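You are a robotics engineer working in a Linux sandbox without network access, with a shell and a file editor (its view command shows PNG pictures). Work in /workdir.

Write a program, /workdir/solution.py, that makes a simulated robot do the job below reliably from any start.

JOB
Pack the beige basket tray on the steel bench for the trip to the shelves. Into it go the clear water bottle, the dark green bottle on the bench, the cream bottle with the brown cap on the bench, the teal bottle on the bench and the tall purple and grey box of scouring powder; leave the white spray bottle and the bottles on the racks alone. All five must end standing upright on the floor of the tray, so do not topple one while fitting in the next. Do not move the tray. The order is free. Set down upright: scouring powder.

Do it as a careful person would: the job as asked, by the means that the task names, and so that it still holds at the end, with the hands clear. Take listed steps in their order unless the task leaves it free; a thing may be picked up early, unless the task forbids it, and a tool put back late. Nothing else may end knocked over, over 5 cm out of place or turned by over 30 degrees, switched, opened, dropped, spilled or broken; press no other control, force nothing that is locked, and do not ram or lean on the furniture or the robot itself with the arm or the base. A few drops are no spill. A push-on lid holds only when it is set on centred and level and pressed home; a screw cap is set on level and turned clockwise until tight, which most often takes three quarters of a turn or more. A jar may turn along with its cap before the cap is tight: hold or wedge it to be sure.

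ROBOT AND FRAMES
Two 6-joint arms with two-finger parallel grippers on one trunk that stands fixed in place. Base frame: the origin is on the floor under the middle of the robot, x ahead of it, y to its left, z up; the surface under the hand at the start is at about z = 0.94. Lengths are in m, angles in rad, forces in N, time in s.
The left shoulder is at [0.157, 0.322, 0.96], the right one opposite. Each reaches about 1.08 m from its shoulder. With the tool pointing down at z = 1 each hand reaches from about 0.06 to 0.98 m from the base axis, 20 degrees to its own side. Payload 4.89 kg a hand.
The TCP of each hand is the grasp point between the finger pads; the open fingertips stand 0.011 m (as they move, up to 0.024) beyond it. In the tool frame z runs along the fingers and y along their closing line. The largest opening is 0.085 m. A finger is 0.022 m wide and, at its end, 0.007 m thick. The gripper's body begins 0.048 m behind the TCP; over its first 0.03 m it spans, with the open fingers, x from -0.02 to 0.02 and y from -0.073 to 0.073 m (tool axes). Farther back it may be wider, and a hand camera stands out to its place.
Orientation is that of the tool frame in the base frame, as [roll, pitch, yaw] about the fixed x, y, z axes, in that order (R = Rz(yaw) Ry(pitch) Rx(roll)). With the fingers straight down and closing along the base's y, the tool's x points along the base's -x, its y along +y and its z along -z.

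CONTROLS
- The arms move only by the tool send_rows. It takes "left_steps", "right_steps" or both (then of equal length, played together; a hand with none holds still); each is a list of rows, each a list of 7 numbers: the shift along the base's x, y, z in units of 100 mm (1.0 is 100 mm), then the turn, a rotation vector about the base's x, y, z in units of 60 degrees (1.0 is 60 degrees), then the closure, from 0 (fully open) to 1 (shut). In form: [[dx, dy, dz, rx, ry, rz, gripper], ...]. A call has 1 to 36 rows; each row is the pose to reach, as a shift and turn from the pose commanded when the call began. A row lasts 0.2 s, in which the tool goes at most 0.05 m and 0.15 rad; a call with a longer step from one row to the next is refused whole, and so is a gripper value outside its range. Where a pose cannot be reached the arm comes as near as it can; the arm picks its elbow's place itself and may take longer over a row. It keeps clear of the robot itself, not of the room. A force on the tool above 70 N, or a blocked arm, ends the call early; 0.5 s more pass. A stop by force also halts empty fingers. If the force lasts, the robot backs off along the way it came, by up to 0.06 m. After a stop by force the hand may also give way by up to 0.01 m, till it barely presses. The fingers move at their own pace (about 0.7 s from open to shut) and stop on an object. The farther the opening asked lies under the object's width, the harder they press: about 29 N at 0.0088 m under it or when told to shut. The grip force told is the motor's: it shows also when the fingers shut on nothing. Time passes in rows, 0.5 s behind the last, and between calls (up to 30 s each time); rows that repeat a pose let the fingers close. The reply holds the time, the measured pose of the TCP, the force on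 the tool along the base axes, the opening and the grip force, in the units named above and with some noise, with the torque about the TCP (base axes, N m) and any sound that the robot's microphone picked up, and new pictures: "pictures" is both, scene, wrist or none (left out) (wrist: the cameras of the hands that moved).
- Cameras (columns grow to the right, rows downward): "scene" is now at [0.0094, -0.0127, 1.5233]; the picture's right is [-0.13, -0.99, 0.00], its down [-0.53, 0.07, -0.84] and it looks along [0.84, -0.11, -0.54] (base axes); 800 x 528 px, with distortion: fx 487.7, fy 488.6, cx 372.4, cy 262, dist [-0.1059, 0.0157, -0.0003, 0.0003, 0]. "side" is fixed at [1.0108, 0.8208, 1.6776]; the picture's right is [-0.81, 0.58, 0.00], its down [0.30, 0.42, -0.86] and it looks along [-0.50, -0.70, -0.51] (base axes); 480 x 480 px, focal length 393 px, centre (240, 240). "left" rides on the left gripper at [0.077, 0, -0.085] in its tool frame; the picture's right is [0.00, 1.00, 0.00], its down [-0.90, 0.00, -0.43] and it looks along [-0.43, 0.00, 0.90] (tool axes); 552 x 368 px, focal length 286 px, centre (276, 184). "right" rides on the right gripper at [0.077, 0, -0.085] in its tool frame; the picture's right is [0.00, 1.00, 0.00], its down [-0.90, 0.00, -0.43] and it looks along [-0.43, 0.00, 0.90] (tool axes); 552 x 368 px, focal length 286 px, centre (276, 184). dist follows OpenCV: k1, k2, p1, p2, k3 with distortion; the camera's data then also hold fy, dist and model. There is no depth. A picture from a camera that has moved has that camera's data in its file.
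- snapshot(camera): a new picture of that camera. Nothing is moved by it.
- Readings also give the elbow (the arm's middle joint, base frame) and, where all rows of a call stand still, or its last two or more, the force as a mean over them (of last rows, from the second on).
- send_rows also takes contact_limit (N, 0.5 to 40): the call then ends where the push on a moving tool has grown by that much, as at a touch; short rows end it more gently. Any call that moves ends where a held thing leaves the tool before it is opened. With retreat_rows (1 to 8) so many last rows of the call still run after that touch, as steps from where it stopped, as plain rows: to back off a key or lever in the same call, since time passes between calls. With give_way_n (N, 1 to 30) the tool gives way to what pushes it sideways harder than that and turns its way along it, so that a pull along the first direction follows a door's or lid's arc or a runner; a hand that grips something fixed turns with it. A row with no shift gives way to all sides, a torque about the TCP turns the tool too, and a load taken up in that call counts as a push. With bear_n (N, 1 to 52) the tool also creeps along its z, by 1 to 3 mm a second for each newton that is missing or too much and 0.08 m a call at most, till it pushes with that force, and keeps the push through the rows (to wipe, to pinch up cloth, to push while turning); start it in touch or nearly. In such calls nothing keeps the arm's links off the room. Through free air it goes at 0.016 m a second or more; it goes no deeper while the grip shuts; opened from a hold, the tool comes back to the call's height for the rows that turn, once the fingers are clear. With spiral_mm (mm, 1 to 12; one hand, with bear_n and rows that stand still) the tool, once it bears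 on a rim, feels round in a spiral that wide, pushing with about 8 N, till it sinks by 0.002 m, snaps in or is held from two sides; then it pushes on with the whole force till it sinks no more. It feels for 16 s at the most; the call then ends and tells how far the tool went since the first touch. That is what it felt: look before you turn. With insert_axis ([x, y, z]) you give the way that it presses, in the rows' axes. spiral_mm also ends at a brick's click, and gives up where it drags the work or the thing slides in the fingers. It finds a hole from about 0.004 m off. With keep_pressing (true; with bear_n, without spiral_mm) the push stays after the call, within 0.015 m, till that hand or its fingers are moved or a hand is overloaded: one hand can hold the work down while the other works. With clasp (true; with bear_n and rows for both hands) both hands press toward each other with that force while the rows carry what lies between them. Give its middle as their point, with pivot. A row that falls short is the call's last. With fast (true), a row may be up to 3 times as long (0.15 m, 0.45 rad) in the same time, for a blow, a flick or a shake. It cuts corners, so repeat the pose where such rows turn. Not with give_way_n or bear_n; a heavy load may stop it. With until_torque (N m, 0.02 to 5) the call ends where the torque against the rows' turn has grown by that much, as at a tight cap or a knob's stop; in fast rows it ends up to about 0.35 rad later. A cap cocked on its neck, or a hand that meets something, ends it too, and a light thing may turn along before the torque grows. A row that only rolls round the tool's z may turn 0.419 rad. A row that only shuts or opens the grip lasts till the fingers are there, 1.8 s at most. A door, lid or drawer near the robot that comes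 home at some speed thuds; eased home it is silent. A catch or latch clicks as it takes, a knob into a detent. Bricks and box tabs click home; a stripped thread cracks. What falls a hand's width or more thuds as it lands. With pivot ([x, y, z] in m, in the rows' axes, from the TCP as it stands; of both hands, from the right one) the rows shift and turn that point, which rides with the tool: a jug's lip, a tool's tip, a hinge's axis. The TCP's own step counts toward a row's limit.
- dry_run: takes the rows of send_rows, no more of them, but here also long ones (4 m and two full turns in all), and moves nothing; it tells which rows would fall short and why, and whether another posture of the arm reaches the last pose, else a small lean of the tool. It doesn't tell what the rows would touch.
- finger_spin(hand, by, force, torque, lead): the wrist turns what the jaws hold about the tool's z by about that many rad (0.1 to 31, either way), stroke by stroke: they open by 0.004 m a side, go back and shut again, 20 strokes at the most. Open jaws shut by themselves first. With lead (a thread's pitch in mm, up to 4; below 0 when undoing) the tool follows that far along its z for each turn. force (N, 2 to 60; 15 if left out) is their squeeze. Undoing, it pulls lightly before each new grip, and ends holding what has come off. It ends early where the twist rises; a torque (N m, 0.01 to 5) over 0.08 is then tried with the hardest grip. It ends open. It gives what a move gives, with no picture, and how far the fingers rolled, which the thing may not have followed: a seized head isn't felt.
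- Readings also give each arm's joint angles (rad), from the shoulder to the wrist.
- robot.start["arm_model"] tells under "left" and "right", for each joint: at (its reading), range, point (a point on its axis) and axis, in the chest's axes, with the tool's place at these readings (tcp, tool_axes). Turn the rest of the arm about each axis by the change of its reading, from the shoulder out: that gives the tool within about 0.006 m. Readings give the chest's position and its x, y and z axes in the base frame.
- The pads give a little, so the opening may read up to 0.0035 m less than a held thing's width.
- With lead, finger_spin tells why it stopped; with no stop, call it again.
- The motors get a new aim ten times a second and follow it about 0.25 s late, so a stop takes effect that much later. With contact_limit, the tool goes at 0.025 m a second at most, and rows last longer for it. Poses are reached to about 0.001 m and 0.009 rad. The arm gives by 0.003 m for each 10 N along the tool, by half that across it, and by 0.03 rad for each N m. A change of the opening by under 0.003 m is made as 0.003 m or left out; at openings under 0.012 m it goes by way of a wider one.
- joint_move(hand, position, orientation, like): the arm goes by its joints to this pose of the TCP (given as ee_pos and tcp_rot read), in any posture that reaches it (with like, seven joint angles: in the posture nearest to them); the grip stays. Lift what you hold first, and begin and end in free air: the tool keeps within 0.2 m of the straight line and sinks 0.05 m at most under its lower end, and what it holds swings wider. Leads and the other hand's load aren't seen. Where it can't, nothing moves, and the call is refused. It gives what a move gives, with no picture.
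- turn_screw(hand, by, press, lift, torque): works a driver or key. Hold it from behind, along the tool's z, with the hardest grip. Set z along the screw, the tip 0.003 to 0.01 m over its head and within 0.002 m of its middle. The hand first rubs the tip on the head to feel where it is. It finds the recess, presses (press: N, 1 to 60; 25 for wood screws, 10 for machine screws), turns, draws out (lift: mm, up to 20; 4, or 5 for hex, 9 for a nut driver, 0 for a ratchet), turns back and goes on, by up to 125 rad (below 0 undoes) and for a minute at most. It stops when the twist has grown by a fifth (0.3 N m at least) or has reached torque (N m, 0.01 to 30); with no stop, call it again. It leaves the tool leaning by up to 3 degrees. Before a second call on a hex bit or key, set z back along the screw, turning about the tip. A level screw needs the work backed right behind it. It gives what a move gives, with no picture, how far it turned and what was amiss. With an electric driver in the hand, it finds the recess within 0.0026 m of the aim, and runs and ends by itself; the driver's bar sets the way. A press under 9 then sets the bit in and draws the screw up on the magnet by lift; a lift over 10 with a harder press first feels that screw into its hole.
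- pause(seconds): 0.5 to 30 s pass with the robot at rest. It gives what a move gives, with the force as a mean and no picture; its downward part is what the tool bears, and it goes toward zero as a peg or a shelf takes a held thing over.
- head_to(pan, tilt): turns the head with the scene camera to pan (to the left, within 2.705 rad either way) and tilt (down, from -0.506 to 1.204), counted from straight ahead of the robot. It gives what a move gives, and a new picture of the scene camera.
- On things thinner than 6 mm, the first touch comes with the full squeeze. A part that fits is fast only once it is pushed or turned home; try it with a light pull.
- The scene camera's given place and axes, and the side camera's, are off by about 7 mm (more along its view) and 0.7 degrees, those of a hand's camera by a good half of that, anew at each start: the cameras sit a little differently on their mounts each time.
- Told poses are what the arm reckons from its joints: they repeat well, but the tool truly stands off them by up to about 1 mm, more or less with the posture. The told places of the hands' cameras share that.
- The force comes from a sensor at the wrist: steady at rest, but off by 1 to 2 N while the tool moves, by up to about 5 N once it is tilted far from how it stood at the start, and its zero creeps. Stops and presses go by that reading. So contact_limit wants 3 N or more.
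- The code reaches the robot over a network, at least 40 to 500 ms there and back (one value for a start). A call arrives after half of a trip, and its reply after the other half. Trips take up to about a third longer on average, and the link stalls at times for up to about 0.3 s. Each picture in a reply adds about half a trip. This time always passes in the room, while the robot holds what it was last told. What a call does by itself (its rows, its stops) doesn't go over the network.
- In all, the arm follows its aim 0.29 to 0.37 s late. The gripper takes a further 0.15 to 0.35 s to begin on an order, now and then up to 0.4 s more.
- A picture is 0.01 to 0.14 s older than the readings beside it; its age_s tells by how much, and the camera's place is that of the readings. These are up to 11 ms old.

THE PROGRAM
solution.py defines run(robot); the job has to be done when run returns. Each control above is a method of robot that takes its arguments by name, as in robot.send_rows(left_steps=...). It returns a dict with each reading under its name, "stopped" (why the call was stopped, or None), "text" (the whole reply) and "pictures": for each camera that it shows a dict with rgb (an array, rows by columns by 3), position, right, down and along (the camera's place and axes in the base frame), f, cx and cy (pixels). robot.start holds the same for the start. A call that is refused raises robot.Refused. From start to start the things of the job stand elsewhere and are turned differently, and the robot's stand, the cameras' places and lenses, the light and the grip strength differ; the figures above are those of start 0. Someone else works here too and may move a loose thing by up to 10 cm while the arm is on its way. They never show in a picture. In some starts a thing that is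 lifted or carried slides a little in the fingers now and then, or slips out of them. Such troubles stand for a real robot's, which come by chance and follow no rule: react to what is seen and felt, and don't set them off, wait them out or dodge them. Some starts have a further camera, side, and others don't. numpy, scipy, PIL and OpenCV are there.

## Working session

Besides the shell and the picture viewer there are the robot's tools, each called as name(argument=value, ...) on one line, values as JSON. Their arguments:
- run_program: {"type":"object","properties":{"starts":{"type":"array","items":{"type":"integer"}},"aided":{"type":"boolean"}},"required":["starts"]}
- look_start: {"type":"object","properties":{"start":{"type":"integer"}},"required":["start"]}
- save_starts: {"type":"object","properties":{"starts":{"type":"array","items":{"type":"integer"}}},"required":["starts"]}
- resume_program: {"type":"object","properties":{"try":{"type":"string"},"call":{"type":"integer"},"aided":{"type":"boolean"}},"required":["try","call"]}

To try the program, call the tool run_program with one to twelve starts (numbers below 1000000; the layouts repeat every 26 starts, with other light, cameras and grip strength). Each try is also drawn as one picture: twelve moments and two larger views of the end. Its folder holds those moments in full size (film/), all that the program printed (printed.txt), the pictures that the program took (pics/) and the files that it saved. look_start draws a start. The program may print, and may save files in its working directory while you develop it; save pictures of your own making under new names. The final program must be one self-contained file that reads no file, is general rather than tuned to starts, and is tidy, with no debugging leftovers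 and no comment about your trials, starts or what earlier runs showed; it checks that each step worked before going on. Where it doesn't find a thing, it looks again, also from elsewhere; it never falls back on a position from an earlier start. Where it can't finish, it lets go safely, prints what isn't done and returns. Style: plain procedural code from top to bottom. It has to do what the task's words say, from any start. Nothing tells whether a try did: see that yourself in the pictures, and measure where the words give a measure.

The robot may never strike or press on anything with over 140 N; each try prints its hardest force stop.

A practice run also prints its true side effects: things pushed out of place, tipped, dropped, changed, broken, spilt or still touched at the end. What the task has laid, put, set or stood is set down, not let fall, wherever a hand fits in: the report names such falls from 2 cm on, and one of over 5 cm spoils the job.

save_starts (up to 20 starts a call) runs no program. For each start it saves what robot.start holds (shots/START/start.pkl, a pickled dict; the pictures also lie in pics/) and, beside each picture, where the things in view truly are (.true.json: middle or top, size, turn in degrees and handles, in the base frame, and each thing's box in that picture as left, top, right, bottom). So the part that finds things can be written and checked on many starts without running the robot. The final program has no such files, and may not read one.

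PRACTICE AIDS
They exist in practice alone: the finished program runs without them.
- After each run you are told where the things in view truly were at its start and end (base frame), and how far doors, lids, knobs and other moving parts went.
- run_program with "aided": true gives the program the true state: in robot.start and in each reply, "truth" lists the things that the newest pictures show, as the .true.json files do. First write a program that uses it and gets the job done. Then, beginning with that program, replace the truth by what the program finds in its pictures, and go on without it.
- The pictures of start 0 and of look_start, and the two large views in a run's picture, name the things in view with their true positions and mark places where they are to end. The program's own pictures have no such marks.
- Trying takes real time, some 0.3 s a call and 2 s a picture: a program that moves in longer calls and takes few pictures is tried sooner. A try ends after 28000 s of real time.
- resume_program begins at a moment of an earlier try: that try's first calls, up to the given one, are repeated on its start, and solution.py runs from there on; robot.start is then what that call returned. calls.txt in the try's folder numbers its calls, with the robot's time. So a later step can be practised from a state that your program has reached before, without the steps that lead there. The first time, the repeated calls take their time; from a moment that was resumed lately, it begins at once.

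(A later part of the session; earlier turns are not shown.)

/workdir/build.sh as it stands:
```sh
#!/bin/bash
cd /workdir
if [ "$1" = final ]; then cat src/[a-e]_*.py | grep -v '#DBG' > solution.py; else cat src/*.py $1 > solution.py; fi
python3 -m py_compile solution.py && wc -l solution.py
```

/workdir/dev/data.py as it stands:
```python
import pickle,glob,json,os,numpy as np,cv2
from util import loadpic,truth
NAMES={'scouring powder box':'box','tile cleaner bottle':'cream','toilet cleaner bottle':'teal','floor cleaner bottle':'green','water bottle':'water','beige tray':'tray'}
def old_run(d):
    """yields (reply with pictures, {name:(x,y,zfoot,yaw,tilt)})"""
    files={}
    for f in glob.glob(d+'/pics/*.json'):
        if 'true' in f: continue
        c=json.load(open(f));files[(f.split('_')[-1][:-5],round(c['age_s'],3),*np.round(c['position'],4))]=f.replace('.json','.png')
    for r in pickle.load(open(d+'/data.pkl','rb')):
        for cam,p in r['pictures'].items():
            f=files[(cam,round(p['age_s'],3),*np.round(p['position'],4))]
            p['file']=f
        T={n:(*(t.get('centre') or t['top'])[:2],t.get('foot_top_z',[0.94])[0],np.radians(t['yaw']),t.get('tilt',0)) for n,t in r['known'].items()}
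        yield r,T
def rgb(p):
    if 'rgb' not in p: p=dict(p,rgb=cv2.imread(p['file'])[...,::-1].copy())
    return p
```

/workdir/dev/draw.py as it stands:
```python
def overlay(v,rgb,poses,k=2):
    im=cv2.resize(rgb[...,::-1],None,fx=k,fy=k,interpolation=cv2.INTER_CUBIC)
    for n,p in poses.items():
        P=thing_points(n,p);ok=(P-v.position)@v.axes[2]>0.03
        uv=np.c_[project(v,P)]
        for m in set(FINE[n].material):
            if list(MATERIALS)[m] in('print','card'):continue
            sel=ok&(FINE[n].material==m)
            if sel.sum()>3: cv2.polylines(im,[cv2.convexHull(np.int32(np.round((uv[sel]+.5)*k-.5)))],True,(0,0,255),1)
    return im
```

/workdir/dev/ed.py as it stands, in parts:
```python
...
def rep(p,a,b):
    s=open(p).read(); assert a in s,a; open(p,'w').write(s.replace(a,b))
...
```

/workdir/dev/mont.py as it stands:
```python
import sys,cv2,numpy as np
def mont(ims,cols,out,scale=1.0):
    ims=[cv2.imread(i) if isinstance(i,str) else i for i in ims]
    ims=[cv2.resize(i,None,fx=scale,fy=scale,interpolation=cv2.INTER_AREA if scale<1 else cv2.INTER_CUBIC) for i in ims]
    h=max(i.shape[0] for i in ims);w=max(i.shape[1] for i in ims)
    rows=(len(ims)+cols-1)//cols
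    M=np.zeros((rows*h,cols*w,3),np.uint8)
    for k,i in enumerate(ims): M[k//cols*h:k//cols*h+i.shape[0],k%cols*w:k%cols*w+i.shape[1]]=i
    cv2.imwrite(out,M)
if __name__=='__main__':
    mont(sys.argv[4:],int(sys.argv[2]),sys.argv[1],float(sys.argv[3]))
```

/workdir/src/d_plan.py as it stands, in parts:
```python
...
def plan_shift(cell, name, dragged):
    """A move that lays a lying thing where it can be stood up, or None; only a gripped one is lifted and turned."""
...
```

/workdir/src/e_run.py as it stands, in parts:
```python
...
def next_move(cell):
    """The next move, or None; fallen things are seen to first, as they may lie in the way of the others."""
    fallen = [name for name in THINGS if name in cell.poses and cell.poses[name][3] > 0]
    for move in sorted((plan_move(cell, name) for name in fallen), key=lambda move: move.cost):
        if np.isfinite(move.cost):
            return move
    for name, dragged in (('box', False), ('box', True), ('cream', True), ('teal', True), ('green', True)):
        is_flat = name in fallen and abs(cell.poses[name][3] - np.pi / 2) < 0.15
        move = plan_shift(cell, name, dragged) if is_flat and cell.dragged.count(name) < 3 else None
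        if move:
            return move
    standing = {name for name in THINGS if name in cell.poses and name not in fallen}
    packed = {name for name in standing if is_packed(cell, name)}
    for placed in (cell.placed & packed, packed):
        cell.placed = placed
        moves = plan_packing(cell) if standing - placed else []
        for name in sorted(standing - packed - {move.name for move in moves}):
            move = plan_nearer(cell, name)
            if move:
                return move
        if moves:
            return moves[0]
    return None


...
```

```bash
cd /workdir && cat src/a_head.py src/b_arm.py
```

```text
"""Stands four bottles and a box upright in the tray on the bench.

The pose of a thing is (x, y, yaw, lean, heading, rise): where its middle is, how it is turned, how far
its axis leans and toward where, and how far its lowest point is above the bench.
The pose of a hand is (x, y, z, azimuth, tilt): its closing line stays level, and the fingers point
tilt away from straight down, toward the azimuth.
"""
from collections import namedtuple
from types import SimpleNamespace

import cv2
import numpy as np
from scipy.optimize import least_squares, minimize
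from scipy.spatial import cKDTree
from scipy.spatial.transform import Rotation

UP = np.array([0.0, 0.0, 1.0])
BENCH = 0.94
EDGE = 0.45  # the bench's front edge is no farther ahead than this
MIDDLE = 0.11
TRAY_FLOOR = np.array([0.147, 0.117])
FLOOR_RISE = 0.003
THINGS = {'cream': 'cream bottle', 'box': 'box of scouring powder', 'teal': 'teal bottle', 'green': 'green bottle',
          'water': 'water bottle'}
RANDOM = np.random.default_rng(1)

# Outlines in mm: how square the cross-section is, then (height, half length, half width) from foot to top.
CAP = [(206, 13, 13), (206, 16, 16), (225, 16, 16)]
OUTLINES = {
    'box': (60, [(0, 37.5, 37.5), (200, 37.5, 37.5)]),
    'cream': (2.8, [(0, 47, 23), (8, 53, 25.5), (32, 55.5, 27), (97, 41.5, 25), (155, 50, 26.5), (176, 42, 24),
                    (195, 18, 16), (200, 14, 13)] + CAP),
    'teal': (2.8, [(0, 39, 20.5), (6, 42, 22), (50, 47, 24.5), (90, 49.5, 25.5), (130, 48.5, 25), (153, 43.5, 23),
                   (168, 34, 20.5), (183, 23.5, 17), (198, 14.5, 13.5)] + CAP),
    'green': (4.5, [(0, 41, 21), (6, 43.5, 23), (168, 43.5, 23), (185, 39, 22), (194, 22, 16), (199, 14, 13.5)] + CAP),
    'water': (2, [(0, 26, 26), (10, 32, 32), (133, 32, 32), (183, 15.5, 15.5), (186, 13, 13), (197, 13, 13),
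                  (197, 15.5, 15.5), (216, 15.5, 15.5)]),
    'tray': (9, [(0, 160, 129), (60, 177, 147)]),
}

# Colours as (warmth, tint, lightness) in log units, counted from the bench's: mean and spread.
COLOURS = {
    'bench': ((-0.03, 0.0, -0.05), (0.1, 0.03, 0.25)),
    'dark': ((0.15, 0.02, -1.1), (0.2, 0.08, 0.35)),
    'blue': ((-0.9, 0.12, -0.1), (0.3, 0.08, 0.4)),
    'pale': ((0.29, 0.015, 0.35), (0.07, 0.025, 0.28)),
    'beige': ((0.46, -0.02, 0.15), (0.06, 0.03, 0.42)),
    'brown': ((0.92, 0.11, -0.55), (0.17, 0.05, 0.3)),
    'purple': ((0.37, 0.5, -0.55), (0.13, 0.15, 0.45)),
    'teal': ((-0.88, -0.24, -0.78), (0.27, 0.1, 0.3)),
    'green': ((-0.15, -0.44, -1.05), (0.16, 0.13, 0.35)),
    'glossy teal': ((-0.5, -0.17, -0.4), (0.18, 0.06, 0.25)),
    'glossy green': ((-0.06, -0.22, -0.5), (0.12, 0.07, 0.25)),
    'yellow': ((1.55, -0.5, 0.1), (0.35, 0.16, 0.3)),
}
# A material's weight, and how much each colour speaks for it; colours that are not named count -1.
MATERIALS = {
    'tray': (1, {'beige': 1, 'yellow': 1, 'pale': -0.2, 'dark': -0.5}),
    'cream': (0.8, {'pale': 1, 'beige': -0.1, 'brown': 0}),
    'white': (0.8, {'pale': 1, 'beige': -0.3}),
    'label': (0.7, {'pale': 1, 'blue': 1, 'beige': -0.5, 'bench': -0.7}),
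    'print': (0.25, {'pale': 1, 'beige': 0.5, 'brown': 0.5, 'dark': 0, 'green': 1, 'teal': 1, 'glossy green': 1,
                     'glossy teal': 1}),
    'clear': (0.2, {'pale': 1, 'bench': 0.3, 'beige': 0.3, 'dark': 0, 'blue': 0, 'yellow': 0}),
    'card': (0.8, {'pale': 1, 'beige': -0.3, 'purple': -0.5}),
    'band': (1, {'purple': 1, 'pale': 0.5}),
    'purple': (1.5, {'purple': 1}),
    'brown': (2.5, {'brown': 1}),
    'yellow': (2.5, {'yellow': 1}),
    'teal': (1, {'teal': 1, 'glossy teal': 1, 'glossy green': 0, 'yellow': 0}),
    'green': (1, {'green': 1, 'glossy green': 1, 'pale': -0.7}),
}
TOP_MATERIAL = {'box': 'purple', 'cream': 'brown', 'teal': 'yellow', 'green': 'white', 'water': 'yellow',
                'tray': 'tray'}
WEIGHTS = np.float32([weight for weight, _ in MATERIALS.values()])


# ---------------------------------------------------------------- shapes

def materials(name, points):
    """The material of each point (mm) on a thing's surface."""
    x, _, z = np.abs(points.T)
    if name == 'tray':
        return np.full(len(z), 'tray')
    if name == 'box':
        return np.select([(z > 199.9) | (z < 0.1), (z > 167) | (z < 20)], ['purple', 'band'], 'card')
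    if name == 'water':
        return np.select([z >= 197, (z > 62) & (z < 112)], ['yellow', 'label'], 'clear')
    return np.select([z >= 206, (x < 32.5) & (z > 18) & (z < 134)], [TOP_MATERIAL[name], 'print'], name)


def surface(name, count):
    """Points spread over a thing's surface, about its middle, with normal, area and material."""
    power, outline = OUTLINES[name]
    outline = np.array([(0, 0.01, 0.01)] + outline + [(outline[-1][0], 0.01, 0.01)])
    run = np.r_[0, np.cumsum(np.linalg.norm(np.diff(outline[:, :2], axis=0), axis=1))]
    z, a, b = (np.interp(np.linspace(0, run[-1], 400), run, column)[:, None] for column in outline.T)
    angle = np.linspace(0, 2 * np.pi, 361)
    power = np.where((z > 196) & (name != 'box'), 2, power)
    radius = (np.abs(np.cos(angle)) ** power + np.abs(np.sin(angle)) ** power) ** (-1 / power)
    grid = np.stack([a * radius * np.cos(angle), b * radius * np.sin(angle), z + 0 * radius], -1)
    if name == 'tray':
        grid[..., 2] *= 1 + 0.27 * np.clip((80 - np.abs(grid[..., 1])) / 30, 0, 1)  # the handles
    points = (grid[1:, 1:] + grid[:-1, :-1]).reshape(-1, 3) / 2
    normals = np.cross(grid[:-1, 1:] - grid[1:, :-1], grid[1:, 1:] - grid[:-1, :-1]).reshape(-1, 3) / 2
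    area = np.linalg.norm(normals, axis=1)
    weight = area * np.where(points[:, 2] > 196, 1 if name == 'box' else 4, 1)
    jitter = np.arange(count) * 0.618034 % 1
    pick = np.searchsorted(np.cumsum(weight) / weight.sum(), (np.arange(count) + jitter) / count)
    return SimpleNamespace(
        points=np.float32(points[pick] / 1000 - MIDDLE * UP), normals=np.float32(normals[pick] / area[pick, None]),
        area=np.float32(area[pick] / weight[pick] * weight.sum() / count / 1e6),
        material=np.array([list(MATERIALS).index(m) for m in materials(name, points[pick])]))


def top_part(name, shape):
    """The cap of a bottle or the head of the box, in the one colour that tells it from other pale things."""
    part = shape.points[:, 2] + MIDDLE > {'box': 0.17, 'water': 0.197, 'tray': 0}.get(name, 0.206)
    return SimpleNamespace(points=shape.points[part], normals=shape.normals[part], area=shape.area[part],
                           material=np.full(part.sum(), list(MATERIALS).index(TOP_MATERIAL[name])))


def pieces(name, shape):
    """Overlapping, nearly convex groups of a thing's points: rings from foot to top, or stretches of tray wall."""
    order, count = np.arange(len(shape.points)), 6
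    if name == 'tray':
        order, count = np.argsort(np.arctan2(shape.points[:, 1], shape.points[:, 0])), 30
        order = order[np.abs(shape.normals[order, 2]) < 0.6]
        order = np.r_[order, order[:len(order) // count]]
    groups = np.array_split(order, 3 * count + 1)
    return [np.concatenate(groups[k:k + 4]) for k in range(0, 3 * count, 3)]


COARSE = {name: surface(name, 300) for name in OUTLINES}
MEDIUM = {name: surface(name, 1500) for name in OUTLINES}
FINE = {name: surface(name, 4000) for name in OUTLINES}
PIECES = {name: pieces(name, shape) for name, shape in FINE.items()}
TOPS = {name: top_part(name, shape) for name, shape in FINE.items()}


def wrap(angle, period=2 * np.pi):
    return (angle + period / 2) % period - period / 2


def combinations(*values):
    """Every combination of the given values, one to a row."""
    return np.stack(np.meshgrid(*values, indexing='ij'), -1).reshape(-1, len(values)).astype(float)


def thing_frames(name, poses):
    """Middles and rotation matrices of a thing at these poses."""
    x, y, yaw, lean, heading, rise = np.reshape(poses, (-1, 6)).T
    turns = Rotation.from_rotvec(np.c_[-np.sin(heading), np.cos(heading), 0 * lean] * lean[:, None])
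    turns = (turns * Rotation.from_rotvec(yaw[:, None] * UP)).as_matrix()
    return np.c_[x, y, BENCH + rise - (turns[:, 2] @ COARSE[name].points.T).min(1)], turns


def thing_points(name, poses, detail=FINE):
    middles, turns = thing_frames(name, poses)
    points = detail[name].points @ turns.transpose(0, 2, 1) + middles[:, None]
    return points.reshape(*np.shape(poses)[:-1], -1, 3)


def tray_margin(tray, points):
    """How far a set of points stays inside the flat part of the tray's floor, seen from above."""
    axes = np.array([[np.cos(tray[2]), -np.sin(tray[2])], [np.sin(tray[2]), np.cos(tray[2])]])
    beyond = np.abs((points[..., :2] - tray[:2]) @ axes) - TRAY_FLOOR + 0.03
    return (0.03 - np.linalg.norm(np.maximum(beyond, 0), axis=-1) - np.minimum(beyond.max(-1), 0)).min(-1)


# ---------------------------------------------------------------- arms

SIDE = {'left': -1, 'right': 1}
ARM_BASE = np.array([0.06, -0.42, 0.96])
BASES = ARM_BASE[:2] * [(1, side) for side in SIDE.values()]
UPPER_ARM, FOREARM, WRIST_1, WRIST_2, WRIST_3 = 0.425, 0.392, 0.134, 0.1, 0.242
JOINT_LOW = np.array([-2.0, -0.75, 0.36, -0.3, 0.5, -2.9])
JOINT_HIGH = np.array([2.0, 1.4, 2.4, 3.5, 2.4, 2.9])
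OPEN = 0.085


def tool_axes(poses):
    """The tool's x, y and z, as columns, at these hand poses."""
    azimuth, tilt = poses[..., 3], poses[..., 4]
    ahead = np.stack([np.cos(azimuth), np.sin(azimuth), 0 * tilt], -1)
    along = np.sin(tilt)[..., None] * ahead - np.cos(tilt)[..., None] * UP
    across = np.cross(UP, ahead)
    return np.stack([np.cross(across, along), across, along], -1)


def arm_posture(hand, poses):
    """Joint angles, and balls (centres, radii) that cover the arm's links, at these hand poses."""
    mirror = np.array([1, SIDE[hand], 1])
    axes = tool_axes(poses)
    x, z = axes[..., 0] * mirror, axes[..., 2] * mirror
    wrist = poses[..., :3] * mirror - ARM_BASE - WRIST_3 * z
    swing = np.arctan2(wrist[..., 1], wrist[..., 0])
    swing -= np.arcsin(np.minimum(WRIST_1 / np.hypot(wrist[..., 0], wrist[..., 1]), 1))
    out = np.stack([np.cos(swing), np.sin(swing), 0 * swing], -1)
    side = np.cross(UP, out)
    pitch = np.arctan2(-(z * out).sum(-1), -z[..., 2])
    link = np.cos(pitch)[..., None] * out - np.sin(pitch)[..., None] * UP
    knuckle = wrist - WRIST_2 * link
    reach, height = (knuckle * out).sum(-1), knuckle[..., 2]
    cosine = (reach ** 2 + height ** 2 - UPPER_ARM ** 2 - FOREARM ** 2) / (2 * UPPER_ARM * FOREARM)
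    bend = np.arccos(np.clip(cosine, -1, 1))
    lift = np.arctan2(reach, height) - np.arctan2(FOREARM * np.sin(bend), UPPER_ARM + FOREARM * np.cos(bend))
    joints = np.stack([swing, lift, bend, lift + bend - pitch, np.arccos(np.clip((z * side).sum(-1), -1, 1)),
                       np.arctan2((np.cross(x, link) * z).sum(-1), -(link * x).sum(-1))], -1)
    elbow = UPPER_ARM * (np.sin(lift)[..., None] * out + np.cos(lift)[..., None] * UP)
    forearm_end = knuckle - WRIST_1 * side
    links = [(0.5 * elbow + 0.138 * side, elbow + 0.138 * side, 4, 0.06), (elbow + 0.17 * side, elbow, 4, 0.066),
             (elbow, forearm_end, 10, 0.048), (forearm_end - 0.025 * side, knuckle, 4, 0.048),
             (knuckle - 0.025 * link, wrist, 4, 0.048), (wrist - 0.025 * z, wrist + 0.125 * z, 5, 0.048)]
    centres = np.concatenate([np.linspace(a, b, count, axis=-2) for a, b, count, _ in links], -2)
    return joints, (centres + ARM_BASE) * mirror, np.concatenate([[radius] * count for _, _, count, radius in links])


def outward(hand, places):
    """The azimuth from the arm's base to these places."""
    return np.arctan2(places[..., 1] - ARM_BASE[1] * SIDE[hand], places[..., 0] - ARM_BASE[0])


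def fingertip(opening):
    """How far the fingertips stand beyond the TCP."""
    return np.interp(opening, (0.03, 0.06, OPEN), (0.0237, 0.0195, 0.011))


def robot_balls(hand, poses, opening):
    """Balls (centres, radii) that cover the hand, its camera and the arm."""
    tip, half = fingertip(opening), opening / 2
    finger = [(x, half + 0.006, tip - back, 0.007) for x in (-0.005, 0.005) for back in (0.006, 0.018, 0.03)]
    finger += [(0, half + 0.014, tip - 0.046, 0.016), (0, 0.034 + 0.47 * half, -0.063, 0.021),
               (0, 0.025, -0.072, 0.023)]
    body = [(0.08, 0, -0.095, 0.022), (0.05, 0, -0.11, 0.018), (-0.05, 0, -0.1, 0.033), (0, 0, -0.1, 0.042)]
    balls = np.vstack([finger, np.multiply(finger, (1, -1, 1, 1)), body])
    centres = poses[..., None, :3] + balls[:, :3] @ np.swapaxes(tool_axes(poses), -1, -2)
    _, arm_centres, arm_radii = arm_posture(hand, poses)
    return np.concatenate([centres, arm_centres], -2), np.r_[balls[:, 3], arm_radii]


def measured_pose(reply, hand):
    place, axes = np.array(reply[hand + '_ee_pos']), Rotation.from_euler('xyz', reply[hand + '_tcp_rot']).as_matrix()
    azimuth = outward(hand, place) + wrap(np.arctan2(-axes[0, 1], axes[1, 1]) - outward(hand, place))
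    return np.r_[place, azimuth, np.arctan2(-axes[2, 0], -axes[2, 2])]
```

```bash
cd /workdir && cat src/c_see.py; cat dev/t_tmp.py; ls runs | tail -30
```

```text
# ---------------------------------------------------------------- seeing

GOOD_MATCH = 0.3


def to_pixels(view, points):
    """Columns and rows of points given in the camera's axes."""
    depth = np.maximum(points[..., 2], 0.01)
    x, y = points[..., 0] / depth, points[..., 1] / depth
    square = np.minimum(x * x + y * y, 2)
    gain = 1 + square * (view.dist[0] + square * view.dist[1])
    return view.cx + view.fx * gain * x, view.cy + view.fy * gain * y


def project(view, points):
    return to_pixels(view, (points - view.position) @ view.axes.T)


def sample(image, columns, rows):
    return cv2.remap(image, np.float32(np.atleast_2d(columns)), np.float32(np.atleast_2d(rows)), cv2.INTER_LINEAR)


def shifted(view, error):
    """The view with its camera shifted and turned, in its own axes."""
    return SimpleNamespace(**{**vars(view), 'position': view.position + error[:3] @ view.axes,
                              'axes': Rotation.from_rotvec(error[3:]).as_matrix().T @ view.axes})


def climb(score, start, spread, rounds=9, count=80):
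    """The best parameters near start, by sampling around the best so far, and their score."""
    free = np.asarray(spread) > 0
    best = np.array(start, float)
    middle, cover = best[free], np.diag(np.asarray(spread)[free] ** 2)
    for _ in range(rounds):
        tries = np.tile(best, (count, 1))
        tries[1, free] = middle
        tries[2:, free] = middle + RANDOM.standard_normal((count - 2, free.sum())) @ np.linalg.cholesky(cover).T
        scores = score(tries)
        order = np.argsort(-scores)
        best, leaders = tries[order[0]], tries[order[:count // 7]][:, free]
        cover = 0.15 * cover + 0.85 * (leaders - middle).T @ (leaders - middle) / len(leaders)
        middle = leaders.mean(0)
    return best, scores.max()


def raw_view(picture):
    logs = np.log(cv2.GaussianBlur(np.float32(picture['rgb']), (0, 0), 0.6) + 10)
    red, green, blue = logs.transpose(2, 0, 1)
    return SimpleNamespace(
        position=np.array(picture['position']), axes=np.array([picture[k] for k in ('right', 'down', 'along')]),
        fx=picture['f'], fy=picture.get('fy', picture['f']), cx=picture['cx'], cy=picture['cy'],
        dist=[float(k) for k in picture.get('dist', (0, 0))], size=red.shape,
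        colours=np.stack([red - blue, (red + blue) / 2 - green, logs.mean(-1)], -1))


def bench_colour(view):
    """The commonest colour where the bench is."""
    spots = combinations(np.arange(0.4, 1.0, 0.01), np.arange(-0.6, 0.6, 0.01), BENCH)
    colours = sample(view.colours, *project(view, spots))[0]
    colours = colours[colours[:, 2] > 3.7]
    middle = np.median(colours[colours[:, 0] < np.percentile(colours[:, 0], 70)], axis=0)
    return np.median(colours[(np.abs(colours - middle) < (0.15, 0.06, 0.4)).all(1)], axis=0)


def mount_error(hand, replies):
    """How far a hand's camera sits off its told place, from the outlines of the two dark, open pads."""
    corners = np.array([(-0.011, -0.0265), (-0.011, 0.011), (0.011, 0.011), (0.011, -0.0265)])
    edge = np.vstack([np.linspace(a, b, 32)[4:-4] for a, b in zip(corners, corners[1:])])
    normals = np.repeat([(-1, 0), (0, 1), (1, 0)], 24, axis=0)
    pads = np.array([[np.insert(edge + normals * step, 1, side * OPEN / 2, axis=1) for side in (-1, 1)]
                     for step in (0.0012, -0.0012)]).reshape(-1, 3)
    seen = []
    for reply in replies:
        view = raw_view(reply['pictures'][hand])
        points = Rotation.from_euler('xyz', reply[hand + '_tcp_rot']).apply(pads) + reply[hand + '_ee_pos']
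        seen.append((view, view.colours[..., 2].copy(), (points - view.position) @ view.axes.T))

    def score(shifts):
        outside, inside = np.split(np.array([sample(lightness, *to_pixels(view, points - shifts[:, None]))
                                             for view, lightness, points in seen]), 2, axis=2)
        return np.tanh((outside - inside) * 1.2).mean((0, 2))

    shifts = combinations(*[np.arange(-15, 16) * 0.001] * 3)
    scores = np.concatenate([score(part) for part in np.array_split(shifts, 60)])
    peaks = [climb(score, shifts[k], [0.0006] * 3) for k in np.argsort(-scores)[:15]]
    return np.r_[max(peaks, key=lambda peak: peak[1])[0], 0, 0, 0]


def paint(image, view, points, value):
    """Fills the outline of these points in an image."""
    points = points[(points - view.position) @ view.axes[2] > 0.02]
    if len(points):
        cv2.fillConvexPoly(image, cv2.convexHull(np.int32(np.round(np.c_[project(view, points)]))), float(value))


def open_depths(view, camera, reply):
    """How far each pixel sees: far, or nothing where the robot's own arms and fingers cover it."""
    depths = np.full(view.size, 9, np.float32)
    depths[0] = depths[-1] = 0
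    for hand in SIDE:
        pose, opening = measured_pose(reply, hand), reply[hand + '_width']
        if hand == camera:
            tip, half = fingertip(opening), opening / 2
            pad = np.vstack([combinations((-0.011, 0.011), (half, half + 0.009), tip),
                             combinations((-0.012, 0.014), (half, half + 0.024), tip - 0.045)])
            link = combinations((-0.018, 0.018), (half - 0.003, half + 0.03, 0.09), (tip - 0.047, -0.065))
            for part in (pad, link, pad * (1, -1, 1), link * (1, -1, 1)):
                paint(depths, view, part @ tool_axes(pose).T + pose[:3], 0)
            continue
        centres, radii = robot_balls(hand, pose, opening)
        centres = (centres - view.position) @ view.axes.T
        for column, row, depth, radius in zip(*to_pixels(view, centres), centres[:, 2], radii):
            if depth > radius:
                cv2.circle(depths, (int(column), int(row)), int(1.25 * view.fx * (radius + 0.003) / depth), 0, -1)
    return depths


def evidence_maps(view, bench):
    """For each material a map of how much each pixel speaks for it, all in one tall image."""
    odds = []
    for mean, spread in COLOURS.values():
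        scaled = cv2.transform(view.colours, np.c_[np.eye(3), -(bench + mean)] / np.array(spread)[:, None])
        odds.append((1 + cv2.transform(scaled * scaled, np.ones((1, 3)) / 8)) ** -5.5 / np.prod(spread) ** 0.5)
    odds = np.float32(odds) / (np.float32(odds).sum(0) + 0.002)
    votes = np.float32([[votes.get(colour, -1) for colour in COLOURS] for _, votes in MATERIALS.values()])
    return cv2.GaussianBlur(np.vstack(np.tensordot(votes + 0.3, odds, 1) - 0.3), (0, 0), 0.7)


def make_views(cell, reply):
    """The reply's pictures, with their cameras' errors taken out, ready for matching."""
    views = []
    for camera, picture in reply['pictures'].items():
        if camera in cell.errors:
            view = shifted(raw_view(picture), cell.errors[camera])
            view.camera, view.depths = camera, open_depths(view, camera, reply)
            view.evidence = evidence_maps(view, cell.bench[camera])
            views.append(view)
    return views


def sights(cell, name, views, slack=0, apart=False):
    """The views, each with its evidence and with how far each pixel sees before it meets another thing.

    With slack, a colour counts that many pixels beyond where it shows. With apart, what shows
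    where another thing stands never counts, even in front of it."""
    points = {other: thing_points(other, pose) for other, pose in cell.poses.items() if other != name}
    parts = [(other, points[other][piece]) for other in points for piece in PIECES[other]]
    result = []
    for view in views:
        depths = np.full(view.size, 9, np.float32)
        ranges = [0 if other != 'tray' and (apart or name == 'tray') else (part.mean(0) - view.position) @ view.axes[2]
                  for other, part in parts]
        for k in np.argsort(ranges)[::-1]:
            paint(depths, view, parts[k][1], ranges[k])
        maps = view.evidence
        if slack:
            maps = cv2.GaussianBlur(cv2.dilate(maps, np.ones((2 * slack + 1,) * 2)), (0, 0), 0.5 + slack / 2)
        result.append((view, maps, cv2.erode(np.minimum(depths, view.depths), np.ones((5, 5)))))
    return result


def match(shape, middles, turns, view, maps, depths):
    """For each placing of a shape and each material: the evidence under it, its pixels, and those in sight."""
    turns = np.float32(view.axes @ turns).transpose(0, 2, 1)
    points = shape.points @ turns + np.float32((middles - view.position) @ view.axes.T)[:, None]
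    facing = np.maximum(-np.einsum('kij,kij->ki', shape.normals @ turns, points), 0)
    pixels = facing * shape.area * view.fx ** 2 / np.maximum(points[..., 2], 0.05) ** 3
    columns, rows = to_pixels(view, points)
    in_sight = pixels * (sample(depths, columns, rows) > np.maximum(points[..., 2], 0.02))
    evidence = sample(maps, columns, rows + np.float32(shape.material * view.size[0]))
    return np.array([evidence * in_sight, pixels, in_sight]) @ np.eye(len(MATERIALS), dtype=np.float32)[shape.material]


def likeness(name, poses, seen, detail=FINE):
    """For each pose: how well it explains the pictures, that as a share of the most possible, its share in sight."""
    frames = thing_frames(name, poses)
    evidence, pixels, in_sight = np.stack([match(detail[name], *frames, *sight) for sight in seen], 1)
    weight = WEIGHTS / np.sqrt(pixels + 40)
    score = (evidence * weight).sum((0, 2))
    share = (in_sight.sum(2) / (pixels.sum(2) + 0.01)).max(0)
    result = np.array([score, score / (1 + (in_sight * weight).sum((0, 2))), share])
    return result if np.ndim(poses) > 1 else result[:, 0]


def fit(name, pose, seen, spread, detail=FINE, pull=0.0):
    """The pose near this one whose outline fits the pictures best; spread is in m and rad, and pull keeps it near.

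    A fallen box is also tried end for end, as only the widths of its bands tell its top from its foot."""
    shift, turn = spread
    tip = turn / 3 * (pose[3] > 0)
    spread = np.array([shift, shift, turn * {'tray': 0.15, 'water': 0}.get(name, 1), tip, tip, 0])

    def score(poses):
        frames = thing_frames(name, poses)
        total = sum(match(detail[name], *frames, *sight)[0] @ WEIGHTS for sight in seen)
        return total - pull * np.abs(total) * (((poses - pose) / (spread + 1e-9)) ** 2).sum(1)

    best, best_score = climb(score, pose, spread)
    if name == 'box' and best[3] > 0.8:
        _, _, yaw, lean, heading, rise = best
        x, y = best[:2] + (0.2 - 2 * MIDDLE) * np.sin(lean) * np.array([np.cos(heading), np.sin(heading)])
        other, other_score = climb(score, (x, y, 2 * heading - yaw, np.pi - lean, heading + np.pi, rise), spread)
        if other_score > 1.02 * best_score:
            return other
    return best


def is_shown(name, pose, seen):
    """Whether the pictures show the thing at this pose, its top included."""
    _, quality, share = likeness(name, pose, seen)
    _, top_qualities, top_shares = np.transpose([likeness(name, pose, [sight], TOPS) for sight in seen])
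    top_shown = ((top_qualities + 1) / 2 * top_shares).max()
    log(f'    shown {name} q{quality:.2f}/{share:.2f} top {top_shown:.2f}')  #DBG
    return quality > GOOD_MATCH and share > 0.25 and top_shown > (0.15 if name == 'box' else 0.3)


def search(cell, name, views, fallen, around=None):
    """The likeliest poses of a thing, among the upright or the fallen ones, around a place or anywhere."""
    xs, ys = np.arange(0.3, 1.04 if fallen else 1.16, 0.018), np.arange(-0.8, 0.8, 0.018)
    yaws = {'water': [0], 'box': [0, 0.8], 'tray': np.arange(8) * np.pi / 8}.get(name, np.arange(4) * np.pi / 4)
    if fallen:
        poses = combinations(xs[::2], ys[::2], [0] if name in ('box', 'water') else [0, np.pi / 2],
                             (0.3, 0.7, 1.15, np.pi / 2, 1.9), np.arange(16) * np.pi / 8, 0)
        poses[:, 2] += poses[:, 4]
    else:
        poses = combinations(xs, ys, yaws, 0, 0, 0)
    if around is not None:
        poses = poses[np.linalg.norm(poses[:, :2] - around[:2], axis=1) < 0.3]
    seen = sights(cell, name, views, slack=2, apart=True)
    parts = np.array_split(poses, len(poses) // 300 + 1)
    scores = np.concatenate([likeness(name, part, seen, COARSE)[0] for part in parts])
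    found = []
    for _ in range(min(len(poses), 10 if fallen else 3)):
        pose = poses[scores.argmax()]
        near = np.linalg.norm(poses[:, :2] - pose[:2], axis=1) < 0.06
        scores[near & (np.abs(wrap(poses[:, 4] - pose[4])) < 0.5) & (poses[:, 3] == pose[3])] = -np.inf
        spread = [0.012, 0.012, 0.25, 0.15 * fallen, 0.15 * fallen, 0]
        found.append(climb(lambda tries: likeness(name, tries, seen, COARSE)[0], pose, spread, 6))
    return [pose for pose, _ in sorted(found, key=lambda pair: -pair[1])]


def can_rest(cell, name, pose):
    """Whether a thing could stay as it is: one that leans only a little needs something to lean on."""
    if pose[3] == 0 or pose[3] > 0.45:
        return True
    return pose[3] > 0.1 and gaps(obstacles(cell, name), thing_points(name, pose)) < 0.008


def locate(cell, name, views, around=None):
    """Where a thing is, standing or fallen, and how well that explains the pictures; None if it isn't seen.

    What looked like it in the same place beside all the known things in the first views is something else."""
    best, best_merit, best_score = None, 0, 0
    seen, seen_first = sights(cell, name, views), sights(cell.first, None, cell.first.views, slack=2, apart=True)
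    for fallen in (False,) if name == 'tray' else (False, True):
        to_beat = max(1.3 * best_merit, 8) if fallen else 0
        for pose in search(cell, name, views, fallen, around)[:3]:
            pose = fit(name, pose, seen, (0.005, 0.15), MEDIUM)
            score, quality, _ = likeness(name, pose, seen)
            log('   locate', name, fallen, np.round(pose, 3), f'{score:.0f}')  #DBG
            if score * quality > max(to_beat, best_merit) and is_shown(name, pose, seen) and can_rest(cell, name, pose):
                if name == 'tray' or name not in cell.first.poses or not is_shown(name, pose, seen_first):
                    best, best_merit, best_score = pose, score * quality, score
    return best, best_score


def update(cell, views, focus=None):
    """Checks each thing against new views and refines the one in focus; tells whether something has changed."""
    changed = False
    names = [name for name in cell.poses if name != cell.held]
    matches = {name: likeness(name, cell.poses[name], sights(cell, name, views)) for name in names}
    log('  look', [v.camera for v in views], ' '.join(f'{n} q{m[1]:.2f}/{m[2]:.2f}' for n, m in matches.items()))  #DBG
    for name in sorted(names, key=lambda name: matches[name][1]):
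        pose = cell.poses[name]
        seen = sights(cell, name, views)
        score, quality, share = likeness(name, pose, seen)
        if share < 0.3:
            continue
        if name == focus:  # from close by, only a part of a fallen bottle may be in the picture
            near = fit(name, pose, seen, (0.005, 0.12), pull=0.01 * (pose[3] > 0 and name != 'box'))
        else:
            near = fit(name, pose, seen, (0.005, 0), MEDIUM)
        shift = np.linalg.norm(near[:2] - pose[:2])
        is_off = name == focus or shift > 0.012 and likeness(name, near, seen)[0] > 1.15 * score
        if is_off and shift < (0.03 if pose[3] else 0.018) and is_shown(name, near, seen):
            log('   refit' if name == focus else '   NUDGED', name, np.round((near - pose) * 1000))  #DBG
            cell.poses[name] = near
            changed |= abs(near[4] - pose[4]) > 1
            cell.lost.discard(name)
        elif is_off or quality < GOOD_MATCH:
            found, found_score = locate(cell, name, views, pose)
            if found is not None and found_score > 1.15 * score:
                log('   MOVED', name, np.round(found, 3))  #DBG
                cell.poses[name], changed = found, True
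            elif name == focus or quality < 0.15:
                log('   LOST', name)  #DBG
                cell.lost.add(name)
                changed |= name == focus
        else:
            cell.lost.discard(name)
    check(cell)  #DBG
    return changed


def camera_error(camera, values):
    """Six free values as a camera's error; a hand's camera only turns about the pads, which it is set by."""
    if camera == 'scene':
        return values * (0.005, 0.005, 0.009, 0.01, 0.01, 0.01)
    turn = values[3:] * 0.006
    return np.r_[np.cross((0, 0.035, 0.105), turn), turn]


def calibrate(cell, views):
    """Corrects the cameras and the things' places so that all the views agree."""
    cameras, names, marks = list(cell.errors), list(cell.poses), []
    for view in views:
        for name, pose in cell.poses.items():
            seen = sights(cell, name, [view])
            if likeness(name, pose, seen)[2] > 0.6:
                own = fit(name, pose, seen, (0.007, 0), MEDIUM)
                if likeness(name, own, seen)[1] > GOOD_MATCH:
                    height = {'water': 0.2, 'tray': 0.04}.get(name, 0.14) + BENCH
                    marks.append((view, names.index(name), height, np.ravel(project(view, np.r_[own[:2], height]))))
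    places = np.array([cell.poses[name][:2] for name in names])

    def misfit(values):
        errors = dict(zip(cameras, map(camera_error, cameras, values[:18].reshape(3, 6))))
        moved = places + values[18:].reshape(-1, 2) * 0.03
        return np.concatenate([np.ravel(project(shifted(view, errors[view.camera]), np.r_[moved[k], height])) - pixel
                               for view, k, height, pixel in marks] + [0.6 * values])

    values = least_squares(misfit, np.zeros(18 + places.size), loss='soft_l1', f_scale=0.7).x
    for camera, part in zip(cameras, values[:18].reshape(3, 6)):
        cell.errors[camera] = cell.errors[camera] + camera_error(camera, part)
        for view in views:
            if view.camera == camera:
                vars(view).update(vars(shifted(view, camera_error(camera, part))))
    for name, step in zip(names, values[18:].reshape(-1, 2)):
        cell.poses[name][:2] += step * 0.03
exec(open('dev/lib.py').read())
cells=[r['cell']['poses'] for r in pickle.load(open('runs/039_start3/data.pkl','rb')) if 'cell' in r and 'cream' in r['cell']['poses'] and r['cell']['poses']['cream'][3]>0 and r['cell']['held'] is None]
seen=[]
for P in cells:
    key=tuple(np.round([P[n][0] if n in P else 0 for n in THINGS],1))
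    if key in seen or len(P)<6: continue
    seen.append(key);cell=SimpleNamespace(poses=P,failures=[]);name='cream';tree=obstacles(cell,name);start=P[name]
    print({n:np.round(p[:2],2).tolist() for n,p in P.items()})
    paths,costs=shift_paths(name,tree,start,0,0);print('  ends',np.round(paths[:,3,:2]-start[:2],2).tolist())
    print('  raisable',[np.round(p[3,:2]-start[:2],2).tolist() for p in paths if plan_move(SimpleNamespace(poses={**P,name:p[3]},failures=[]),name).cost<20])
    for hand in SIDE:
        for poses,cost in top_presses(name,start,hand):
            cost+=hand_cost(hand,tree,between(np.stack([hover_poses(poses),poses],1),4),0.03);hold=poses[cost.argmin()]
            if np.isfinite(cost.min()):
                hands=carrying(name,start,hold,paths);t=ending_cost(name,hand,tree,hands[:,3])+route_cost(name,hand,tree,between(paths[:,1:3],10)[:,1:],between(hands[:,1:3],10))
                print('  ',hand,np.round(hold,2),round(cost.min(),1),is_in_reach(hand,tree,hold),np.round(paths[np.isfinite(t),3,:2]-start[:2],2).tolist())
    if len(seen)>1: break
030_start249
030_start250
030_start251
030_start252
030_start253
030_start254
030_start255
030_start256
030_start257
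030_start258
030_start259
031_start257
032_start257
033_start257
034_start257
035_start1
035_start11
035_start13
035_start2
035_start228
035_start8
036_start2
037_start13
038_start10
038_start14
038_start16
038_start3
038_start4
038_start7
039_start3
```

```bash
cd /workdir && cat dev/lib.py dev/ed.py | head -70; timeout 500 python3 dev/t_tmp.py
```

```text
import sys,glob; sys.path.insert(0,'/workdir/dev')
exec(''.join(open(f).read() for f in sorted(glob.glob('/workdir/src/*.py'))))
from data import old_run,rgb
from mont import mont
import time,pickle
exec(open('/workdir/dev/load.py').read());exec(open('/workdir/dev/draw.py').read())
def sub(p,a,b,new):
    s=open(p).read(); i=s.index(a); j=s.index(b,i+1) if b else len(s)
    open(p,'w').write(s[:i]+new+s[j:])
def rep(p,a,b):
    s=open(p).read(); assert a in s,a; open(p,'w').write(s.replace(a,b))
A,B,C,D,E,Z=['/workdir/src/'+n+'.py' for n in 'a_head b_arm c_see d_plan e_run z_dbg'.split()]
{'tray': [0.65, -0.05], 'box': [0.57, 0.3], 'teal': [0.9, -0.42], 'green': [0.72, -0.32], 'water': [0.46, 0.22], 'cream': [0.87, -0.04]}
  ends [[-0.28, -0.14], [-0.28, 0.0], [-0.21, 0.0], [-0.14, 0.0], [-0.14, 0.14], [0.0, -0.21], [0.0, -0.14], [0.0, -0.07], [0.0, 0.0], [0.0, 0.07], [0.0, 0.14], [0.0, 0.21], [0.07, -0.21], [0.07, -0.14], [0.07, -0.07], [0.07, 0.0], [0.07, 0.07], [0.07, 0.14], [0.07, 0.21]]
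  raisable [[-0.28, 0.0], [-0.21, 0.0], [-0.14, 0.0], [-0.14, 0.14], [0.0, 0.21]]
   left [ 0.86 -0.06  1.06 -0.52  0.5 ] 1.3 True [[0.0, 0.0], [0.0, 0.07], [0.0, 0.14], [0.0, 0.21], [0.07, 0.07], [0.07, 0.14], [0.07, 0.21]]
   left [ 0.86 -0.06  1.06 -1.02  0.6 ] 1.5 True [[0.0, 0.0], [0.0, 0.07], [0.0, 0.14], [0.0, 0.21], [0.07, 0.14], [0.07, 0.21]]
   left [ 0.86 -0.03  1.06 -0.02  0.6 ] 2.9 True [[0.0, 0.0], [0.0, 0.07], [0.0, 0.14], [0.0, 0.21], [0.07, 0.07], [0.07, 0.14], [0.07, 0.21]]
   right [ 0.87 -0.06  1.06  0.44  0.4 ] 0.9 True [[0.0, -0.14], [0.0, -0.07], [0.0, 0.0], [0.0, 0.07], [0.07, -0.21], [0.07, -0.14], [0.07, -0.07]]
   right [ 0.87 -0.06  1.06 -0.06  0.4 ] 0.8 True [[0.0, -0.14], [0.0, -0.07], [0.0, 0.0], [0.07, -0.21], [0.07, -0.14]]
   right [ 0.87 -0.06  1.06  0.94  0.4 ] 0.9 True [[0.0, -0.21], [0.0, -0.14], [0.0, -0.07], [0.0, 0.0], [0.0, 0.07], [0.07, -0.21]]
{'tray': [0.65, -0.05], 'box': [0.71, 0.04], 'teal': [0.9, -0.42], 'green': [0.72, -0.32], 'water': [0.46, 0.22], 'cream': [0.87, -0.04]}
  ends [[-0.28, -0.14], [-0.28, 0.0], [-0.28, 0.21], [0.0, -0.21], [0.0, -0.14], [0.0, -0.07], [0.0, 0.0], [0.0, 0.07], [0.0, 0.14], [0.0, 0.21], [0.07, -0.21], [0.07, -0.14], [0.07, -0.07], [0.07, 0.0], [0.07, 0.07], [0.07, 0.14], [0.07, 0.21]]
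  raisable [[-0.28, 0.0], [0.0, 0.21]]
   left [ 0.86 -0.09  1.06 -0.52  0.5 ] 12.0 True [[0.0, 0.0], [0.07, 0.14], [0.07, 0.21]]
   left [ 0.86 -0.06  1.06 -1.02  0.5 ] 1.8 True [[0.0, 0.0], [0.0, 0.07], [0.0, 0.14], [0.0, 0.21], [0.07, 0.21]]
   left [ 0.86 -0.06  1.06 -0.02  0.6 ] 4.1 True [[0.0, 0.0]]
   right [ 0.87 -0.06  1.06  0.44  0.4 ] 0.9 True [[0.0, -0.14], [0.0, -0.07], [0.0, 0.0], [0.0, 0.07], [0.07, -0.21], [0.07, -0.14], [0.07, -0.07]]
   right [ 0.87 -0.06  1.06 -0.06  0.4 ] 0.9 True [[0.0, -0.14], [0.0, -0.07], [0.0, 0.0], [0.07, -0.21], [0.07, -0.14]]
   right [ 0.87 -0.06  1.06  0.94  0.4 ] 0.9 True [[0.0, -0.21], [0.0, -0.14], [0.0, -0.07], [0.0, 0.0], [0.0, 0.07], [0.07, -0.21]]
```

```bash
cd /workdir && grep -E "MOVE|FOUND|LOST|slipped|Not standing|All five|MOVED" runs/039_start3/printed.txt | head -40; cat >> dev/t_tmp.py <<'E'
    print('plan_shift', plan_shift(cell,name,True))
E
sed -i 's/    if len(seen)>1: break//' dev/t_tmp.py; echo "    if len(seen)>1: break" >> dev/t_tmp.py; timeout 500 python3 dev/t_tmp.py | grep -A8 plan_shift | cut -c1-200
```

```text
Not standing in the tray: cream bottle
cpu 61s moves 4 slips 0 FOUND:cream
plan_shift Move(cost=np.float64(15.538431662049614), name='cream', hand='left', path=array([[ 0.86648835, -0.04190567,  3.52583158,  1.72545793,  1.51189619,
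         0.        ],
       [ 0.86648835, -0.04190567,  3.52583158,  1.72545793,  1.51189619,
         0.        ],
       [ 0.86648835,  0.16809433,  3.52583158,  1.72545793,  1.51189619,
         0.        ],
       [ 0.86648835,  0.16809433,  3.52583158,  1.72545793,  1.51189619,
         0.        ]]), hands=array([[ 0.86307334, -0.06996548,  1.05796895, -1.02013187,  0.6       ],
       [ 0.86307334, -0.06996548,  1.05796895, -1.02013187,  0.6       ],
--
plan_shift Move(cost=np.float64(16.2288526138121), name='cream', hand='left', path=array([[ 0.86648835, -0.04190567,  3.52583158,  1.72545793,  1.51189619,
         0.        ],
       [ 0.86648835, -0.04190567,  3.52583158,  1.72545793,  1.51189619,
         0.        ],
       [ 0.86648835,  0.16809433,  3.52583158,  1.72545793,  1.51189619,
         0.        ],
       [ 0.86648835,  0.16809433,  3.52583158,  1.72545793,  1.51189619,
         0.        ]]), hands=array([[ 0.86443085, -0.07217633,  1.05826981, -1.02013187,  0.5       ],
       [ 0.86443085, -0.07217633,  1.05826981, -1.02013187,  0.5       ],
```

```bash
cd /workdir && python3 - <<'E'
exec(open('dev/ed.py').read())
rep(E,"np.pi / 2) < 0.15","np.pi / 2) < 0.22")
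E
cat dev/h_tmp.py; echo ----; cat dev/h_far.py; echo ----; head -5 runs/039_start3/calls.txt; wc -l runs/039_start3/calls.txt; ls runs/039_start3; head -20 runs/039_start3/printed.txt | cut -c1-200
```

```text
# practice harness: begins from a resumed moment with parked hands
real_first = first_survey
def first_survey(cell):
    cell.robot.start = pictures(cell, ('scene', *SIDE))
    return real_first(cell)
real_next = next_move
def next_move(cell):
    if all(cell.poses[n][3] == 0 for n in THINGS): return None
    return real_next(cell)
----


# practice harness: pushes far things over, and ends once they are packed
HR = SimpleNamespace(rng=None, done=[])
real_bring = bring
def bring(cell, move):
    if HR.rng is None: HR.rng = np.random.default_rng(int(cell.robot.start['pictures']['scene']['f'] * 1000))
    if move.name not in TARGETS or move.name in HR.done or move.path[0, 3] > 0 or move.path[0, 0] < 0.76: return real_bring(cell, move)
    hand, start = move.hand, move.path[0]
    tree, best = obstacles(cell, move.name), None
    for h in HR.rng.permutation(4 if move.name == 'box' else 2) * (np.pi / 2 if move.name == 'box' else np.pi) + start[2] + np.pi / 2:
        d = np.array([np.cos(h), np.sin(h)]); lying = np.r_[start[:2] + 0.14 * d, start[2], np.pi / 2, h, 0]
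        P = thing_points(move.name, lying)
        if gaps(tree, P) > 0.005 and P[:, 0].max() < 1.07 and -0.42 < P[:, 1].min() + 0.3 * (P[:, 0].min() > 0.88) and (best is None or d[0] > best[0]): best = d
    if best is None: return real_bring(cell, move)
    HR.done.append(move.name); log('DROP', move.name, np.round(best, 2))
    set_fingers(cell, hand, OPEN if move.name == 'box' else 0.04)
    here = measured_pose(cell.reply, hand)
    if abs(np.cos(here[3]) * best[0] + np.sin(here[3]) * best[1]) < 0.75:
        go(cell, hand, [here + np.r_[0.085 * best, 0.005, 0, 0]], 0.1)
    else:
        set_fingers(cell, hand, 0)
        go(cell, hand, [here + np.r_[0.03 * best, 0.01, 0, -0.45 * np.sign(np.cos(here[3]) * best[0] + np.sin(here[3]) * best[1])]], 0.1)
        cell.closure[hand] = 0.0; send(cell, hand, None)
    go(cell, hand, [measured_pose(cell.reply, hand) + (-0.03, 0, 0.06, 0, 0)], 0.1)
    return None
real_next = next_move
def next_move(cell):
    if all(is_packed(cell, n) for n in TARGETS): return None
    return real_next(cell)
TARGETS = ('cream', 'teal')
----
1 3.8 s send_rows
2 6.9 s send_rows
3 8.2 s head_to
4 8.7 s snapshot
5 9.1 s snapshot
119 runs/039_start3/calls.txt
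calls.txt
data.pkl
film
film.png
log.txt
pics
printed.txt
solution.py
Not standing in the tray: cream bottle
cpu 61s moves 4 slips 0 FOUND:cream
```

```bash
cd /workdir && sed -n 1,60p runs/039_start3/calls.txt | tr '\n' ';'; echo; grep -nE "MOVE|FOUND|LOST|slipped|MOVED" runs/039_start3/log.txt | cut -c1-200; sed -n 1,60p runs/038_start3/calls.txt | tr '\n' ';'; ./build.sh dev/h_tmp.py
```

```text
1 3.8 s send_rows;2 6.9 s send_rows;3 8.2 s head_to;4 8.7 s snapshot;5 9.1 s snapshot;6 9.5 s snapshot;7 29.2 s send_rows;8 29.5 s snapshot;9 29.9 s snapshot;10 32.7 s send_rows;11 33.0 s snapshot;12 33.4 s snapshot;13 36.1 s send_rows;14 41.6 s send_rows;15 41.9 s snapshot;16 45.5 s send_rows;17 48.5 s send_rows;18 50.9 s send_rows;19 53.0 s send_rows;20 55.4 s send_rows;21 59.9 s send_rows;22 60.2 s snapshot;23 60.6 s snapshot;24 61.0 s snapshot;25 63.5 s send_rows;26 65.8 s send_rows;27 67.1 s head_to;28 67.5 s snapshot;29 67.9 s snapshot;30 68.3 s snapshot;31 86.7 s head_to;32 87.1 s snapshot;33 88.7 s head_to;34 92.6 s send_rows;35 92.9 s snapshot;36 96.6 s send_rows;37 115.1 s send_rows;38 115.4 s snapshot;39 115.8 s snapshot;40 118.5 s send_rows;41 124.0 s send_rows;42 124.3 s snapshot;43 126.6 s send_rows;44 130.5 s send_rows;45 130.8 s snapshot;46 131.2 s snapshot;47 136.7 s send_rows;48 137.0 s snapshot;49 137.4 s snapshot;50 144.3 s send_rows;51 146.4 s send_rows;52 149.6 s send_rows;53 154.0 s send_rows;54 154.3 s snapshot;55 154.7 s snapshot;56 155.1 s snapshot;57 163.7 s send_rows;58 163.9 s snapshot;59 164.3 s snapshot;60 167.1 s send_rows;
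38:   FOUND cream [ 0.866 -0.042  3.526  1.725  1.512  0.   ]
40:MOVE box left c3.0 [ 0.569  0.297  1.117 -1.215  0.3  ] [0.707 0.044 0.008 0.    0.    0.003] 0.3
63:MOVE teal right c2.4 [ 0.891 -0.42   1.164  0.     0.5  ] [ 0.705 -0.154 -0.236  0.     0.     0.003] 0.5
91:MOVE green right c1.7 [ 0.72  -0.321  1.165  0.149  0.3  ] [ 0.576 -0.139  1.996  0.     0.     0.003] 0.3
114:MOVE water right c1.0 [0.458 0.217 1.156 1.012 0.3  ] [0.585 0.047 0.428 0.    0.    0.003] 0.3
1 3.8 s send_rows;2 6.9 s send_rows;3 8.2 s head_to;4 8.7 s snapshot;5 9.1 s snapshot;6 9.5 s snapshot;7 29.2 s send_rows;8 29.5 s snapshot;9 29.9 s snapshot;10 32.7 s send_rows;11 33.0 s snapshot;12 33.4 s snapshot;13 36.1 s send_rows;14 41.6 s send_rows;15 41.9 s snapshot;16 45.5 s send_rows;17 48.5 s send_rows;18 50.9 s send_rows;19 53.0 s send_rows;20 55.4 s send_rows;21 59.9 s send_rows;22 60.2 s snapshot;23 60.6 s snapshot;24 61.0 s snapshot;25 74.6 s send_rows;26 74.9 s snapshot;27 75.3 s snapshot;28 78.1 s send_rows;29 83.6 s send_rows;30 83.9 s snapshot;31 86.2 s send_rows;32 90.1 s send_rows;33 90.3 s snapshot;34 90.8 s snapshot;35 95.6 s send_rows;36 95.9 s snapshot;37 96.3 s snapshot;38 103.3 s send_rows;39 105.7 s send_rows;40 108.8 s send_rows;41 113.2 s send_rows;42 113.4 s snapshot;43 113.9 s snapshot;44 114.3 s snapshot;45 125.0 s send_rows;46 125.3 s snapshot;47 125.7 s snapshot;48 128.5 s send_rows;49 134.0 s send_rows;50 134.3 s snapshot;51 137.2 s send_rows;52 139.1 s send_rows;53 141.5 s send_rows;54 143.6 s send_rows;55 145.9 s send_rows;56 150.1 s send_rows;57 150.3 s snapshot;58 150.7 s snapshot;59 151.1 s snapshot;60 163.1 s send_rows;1407 solution.py
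```

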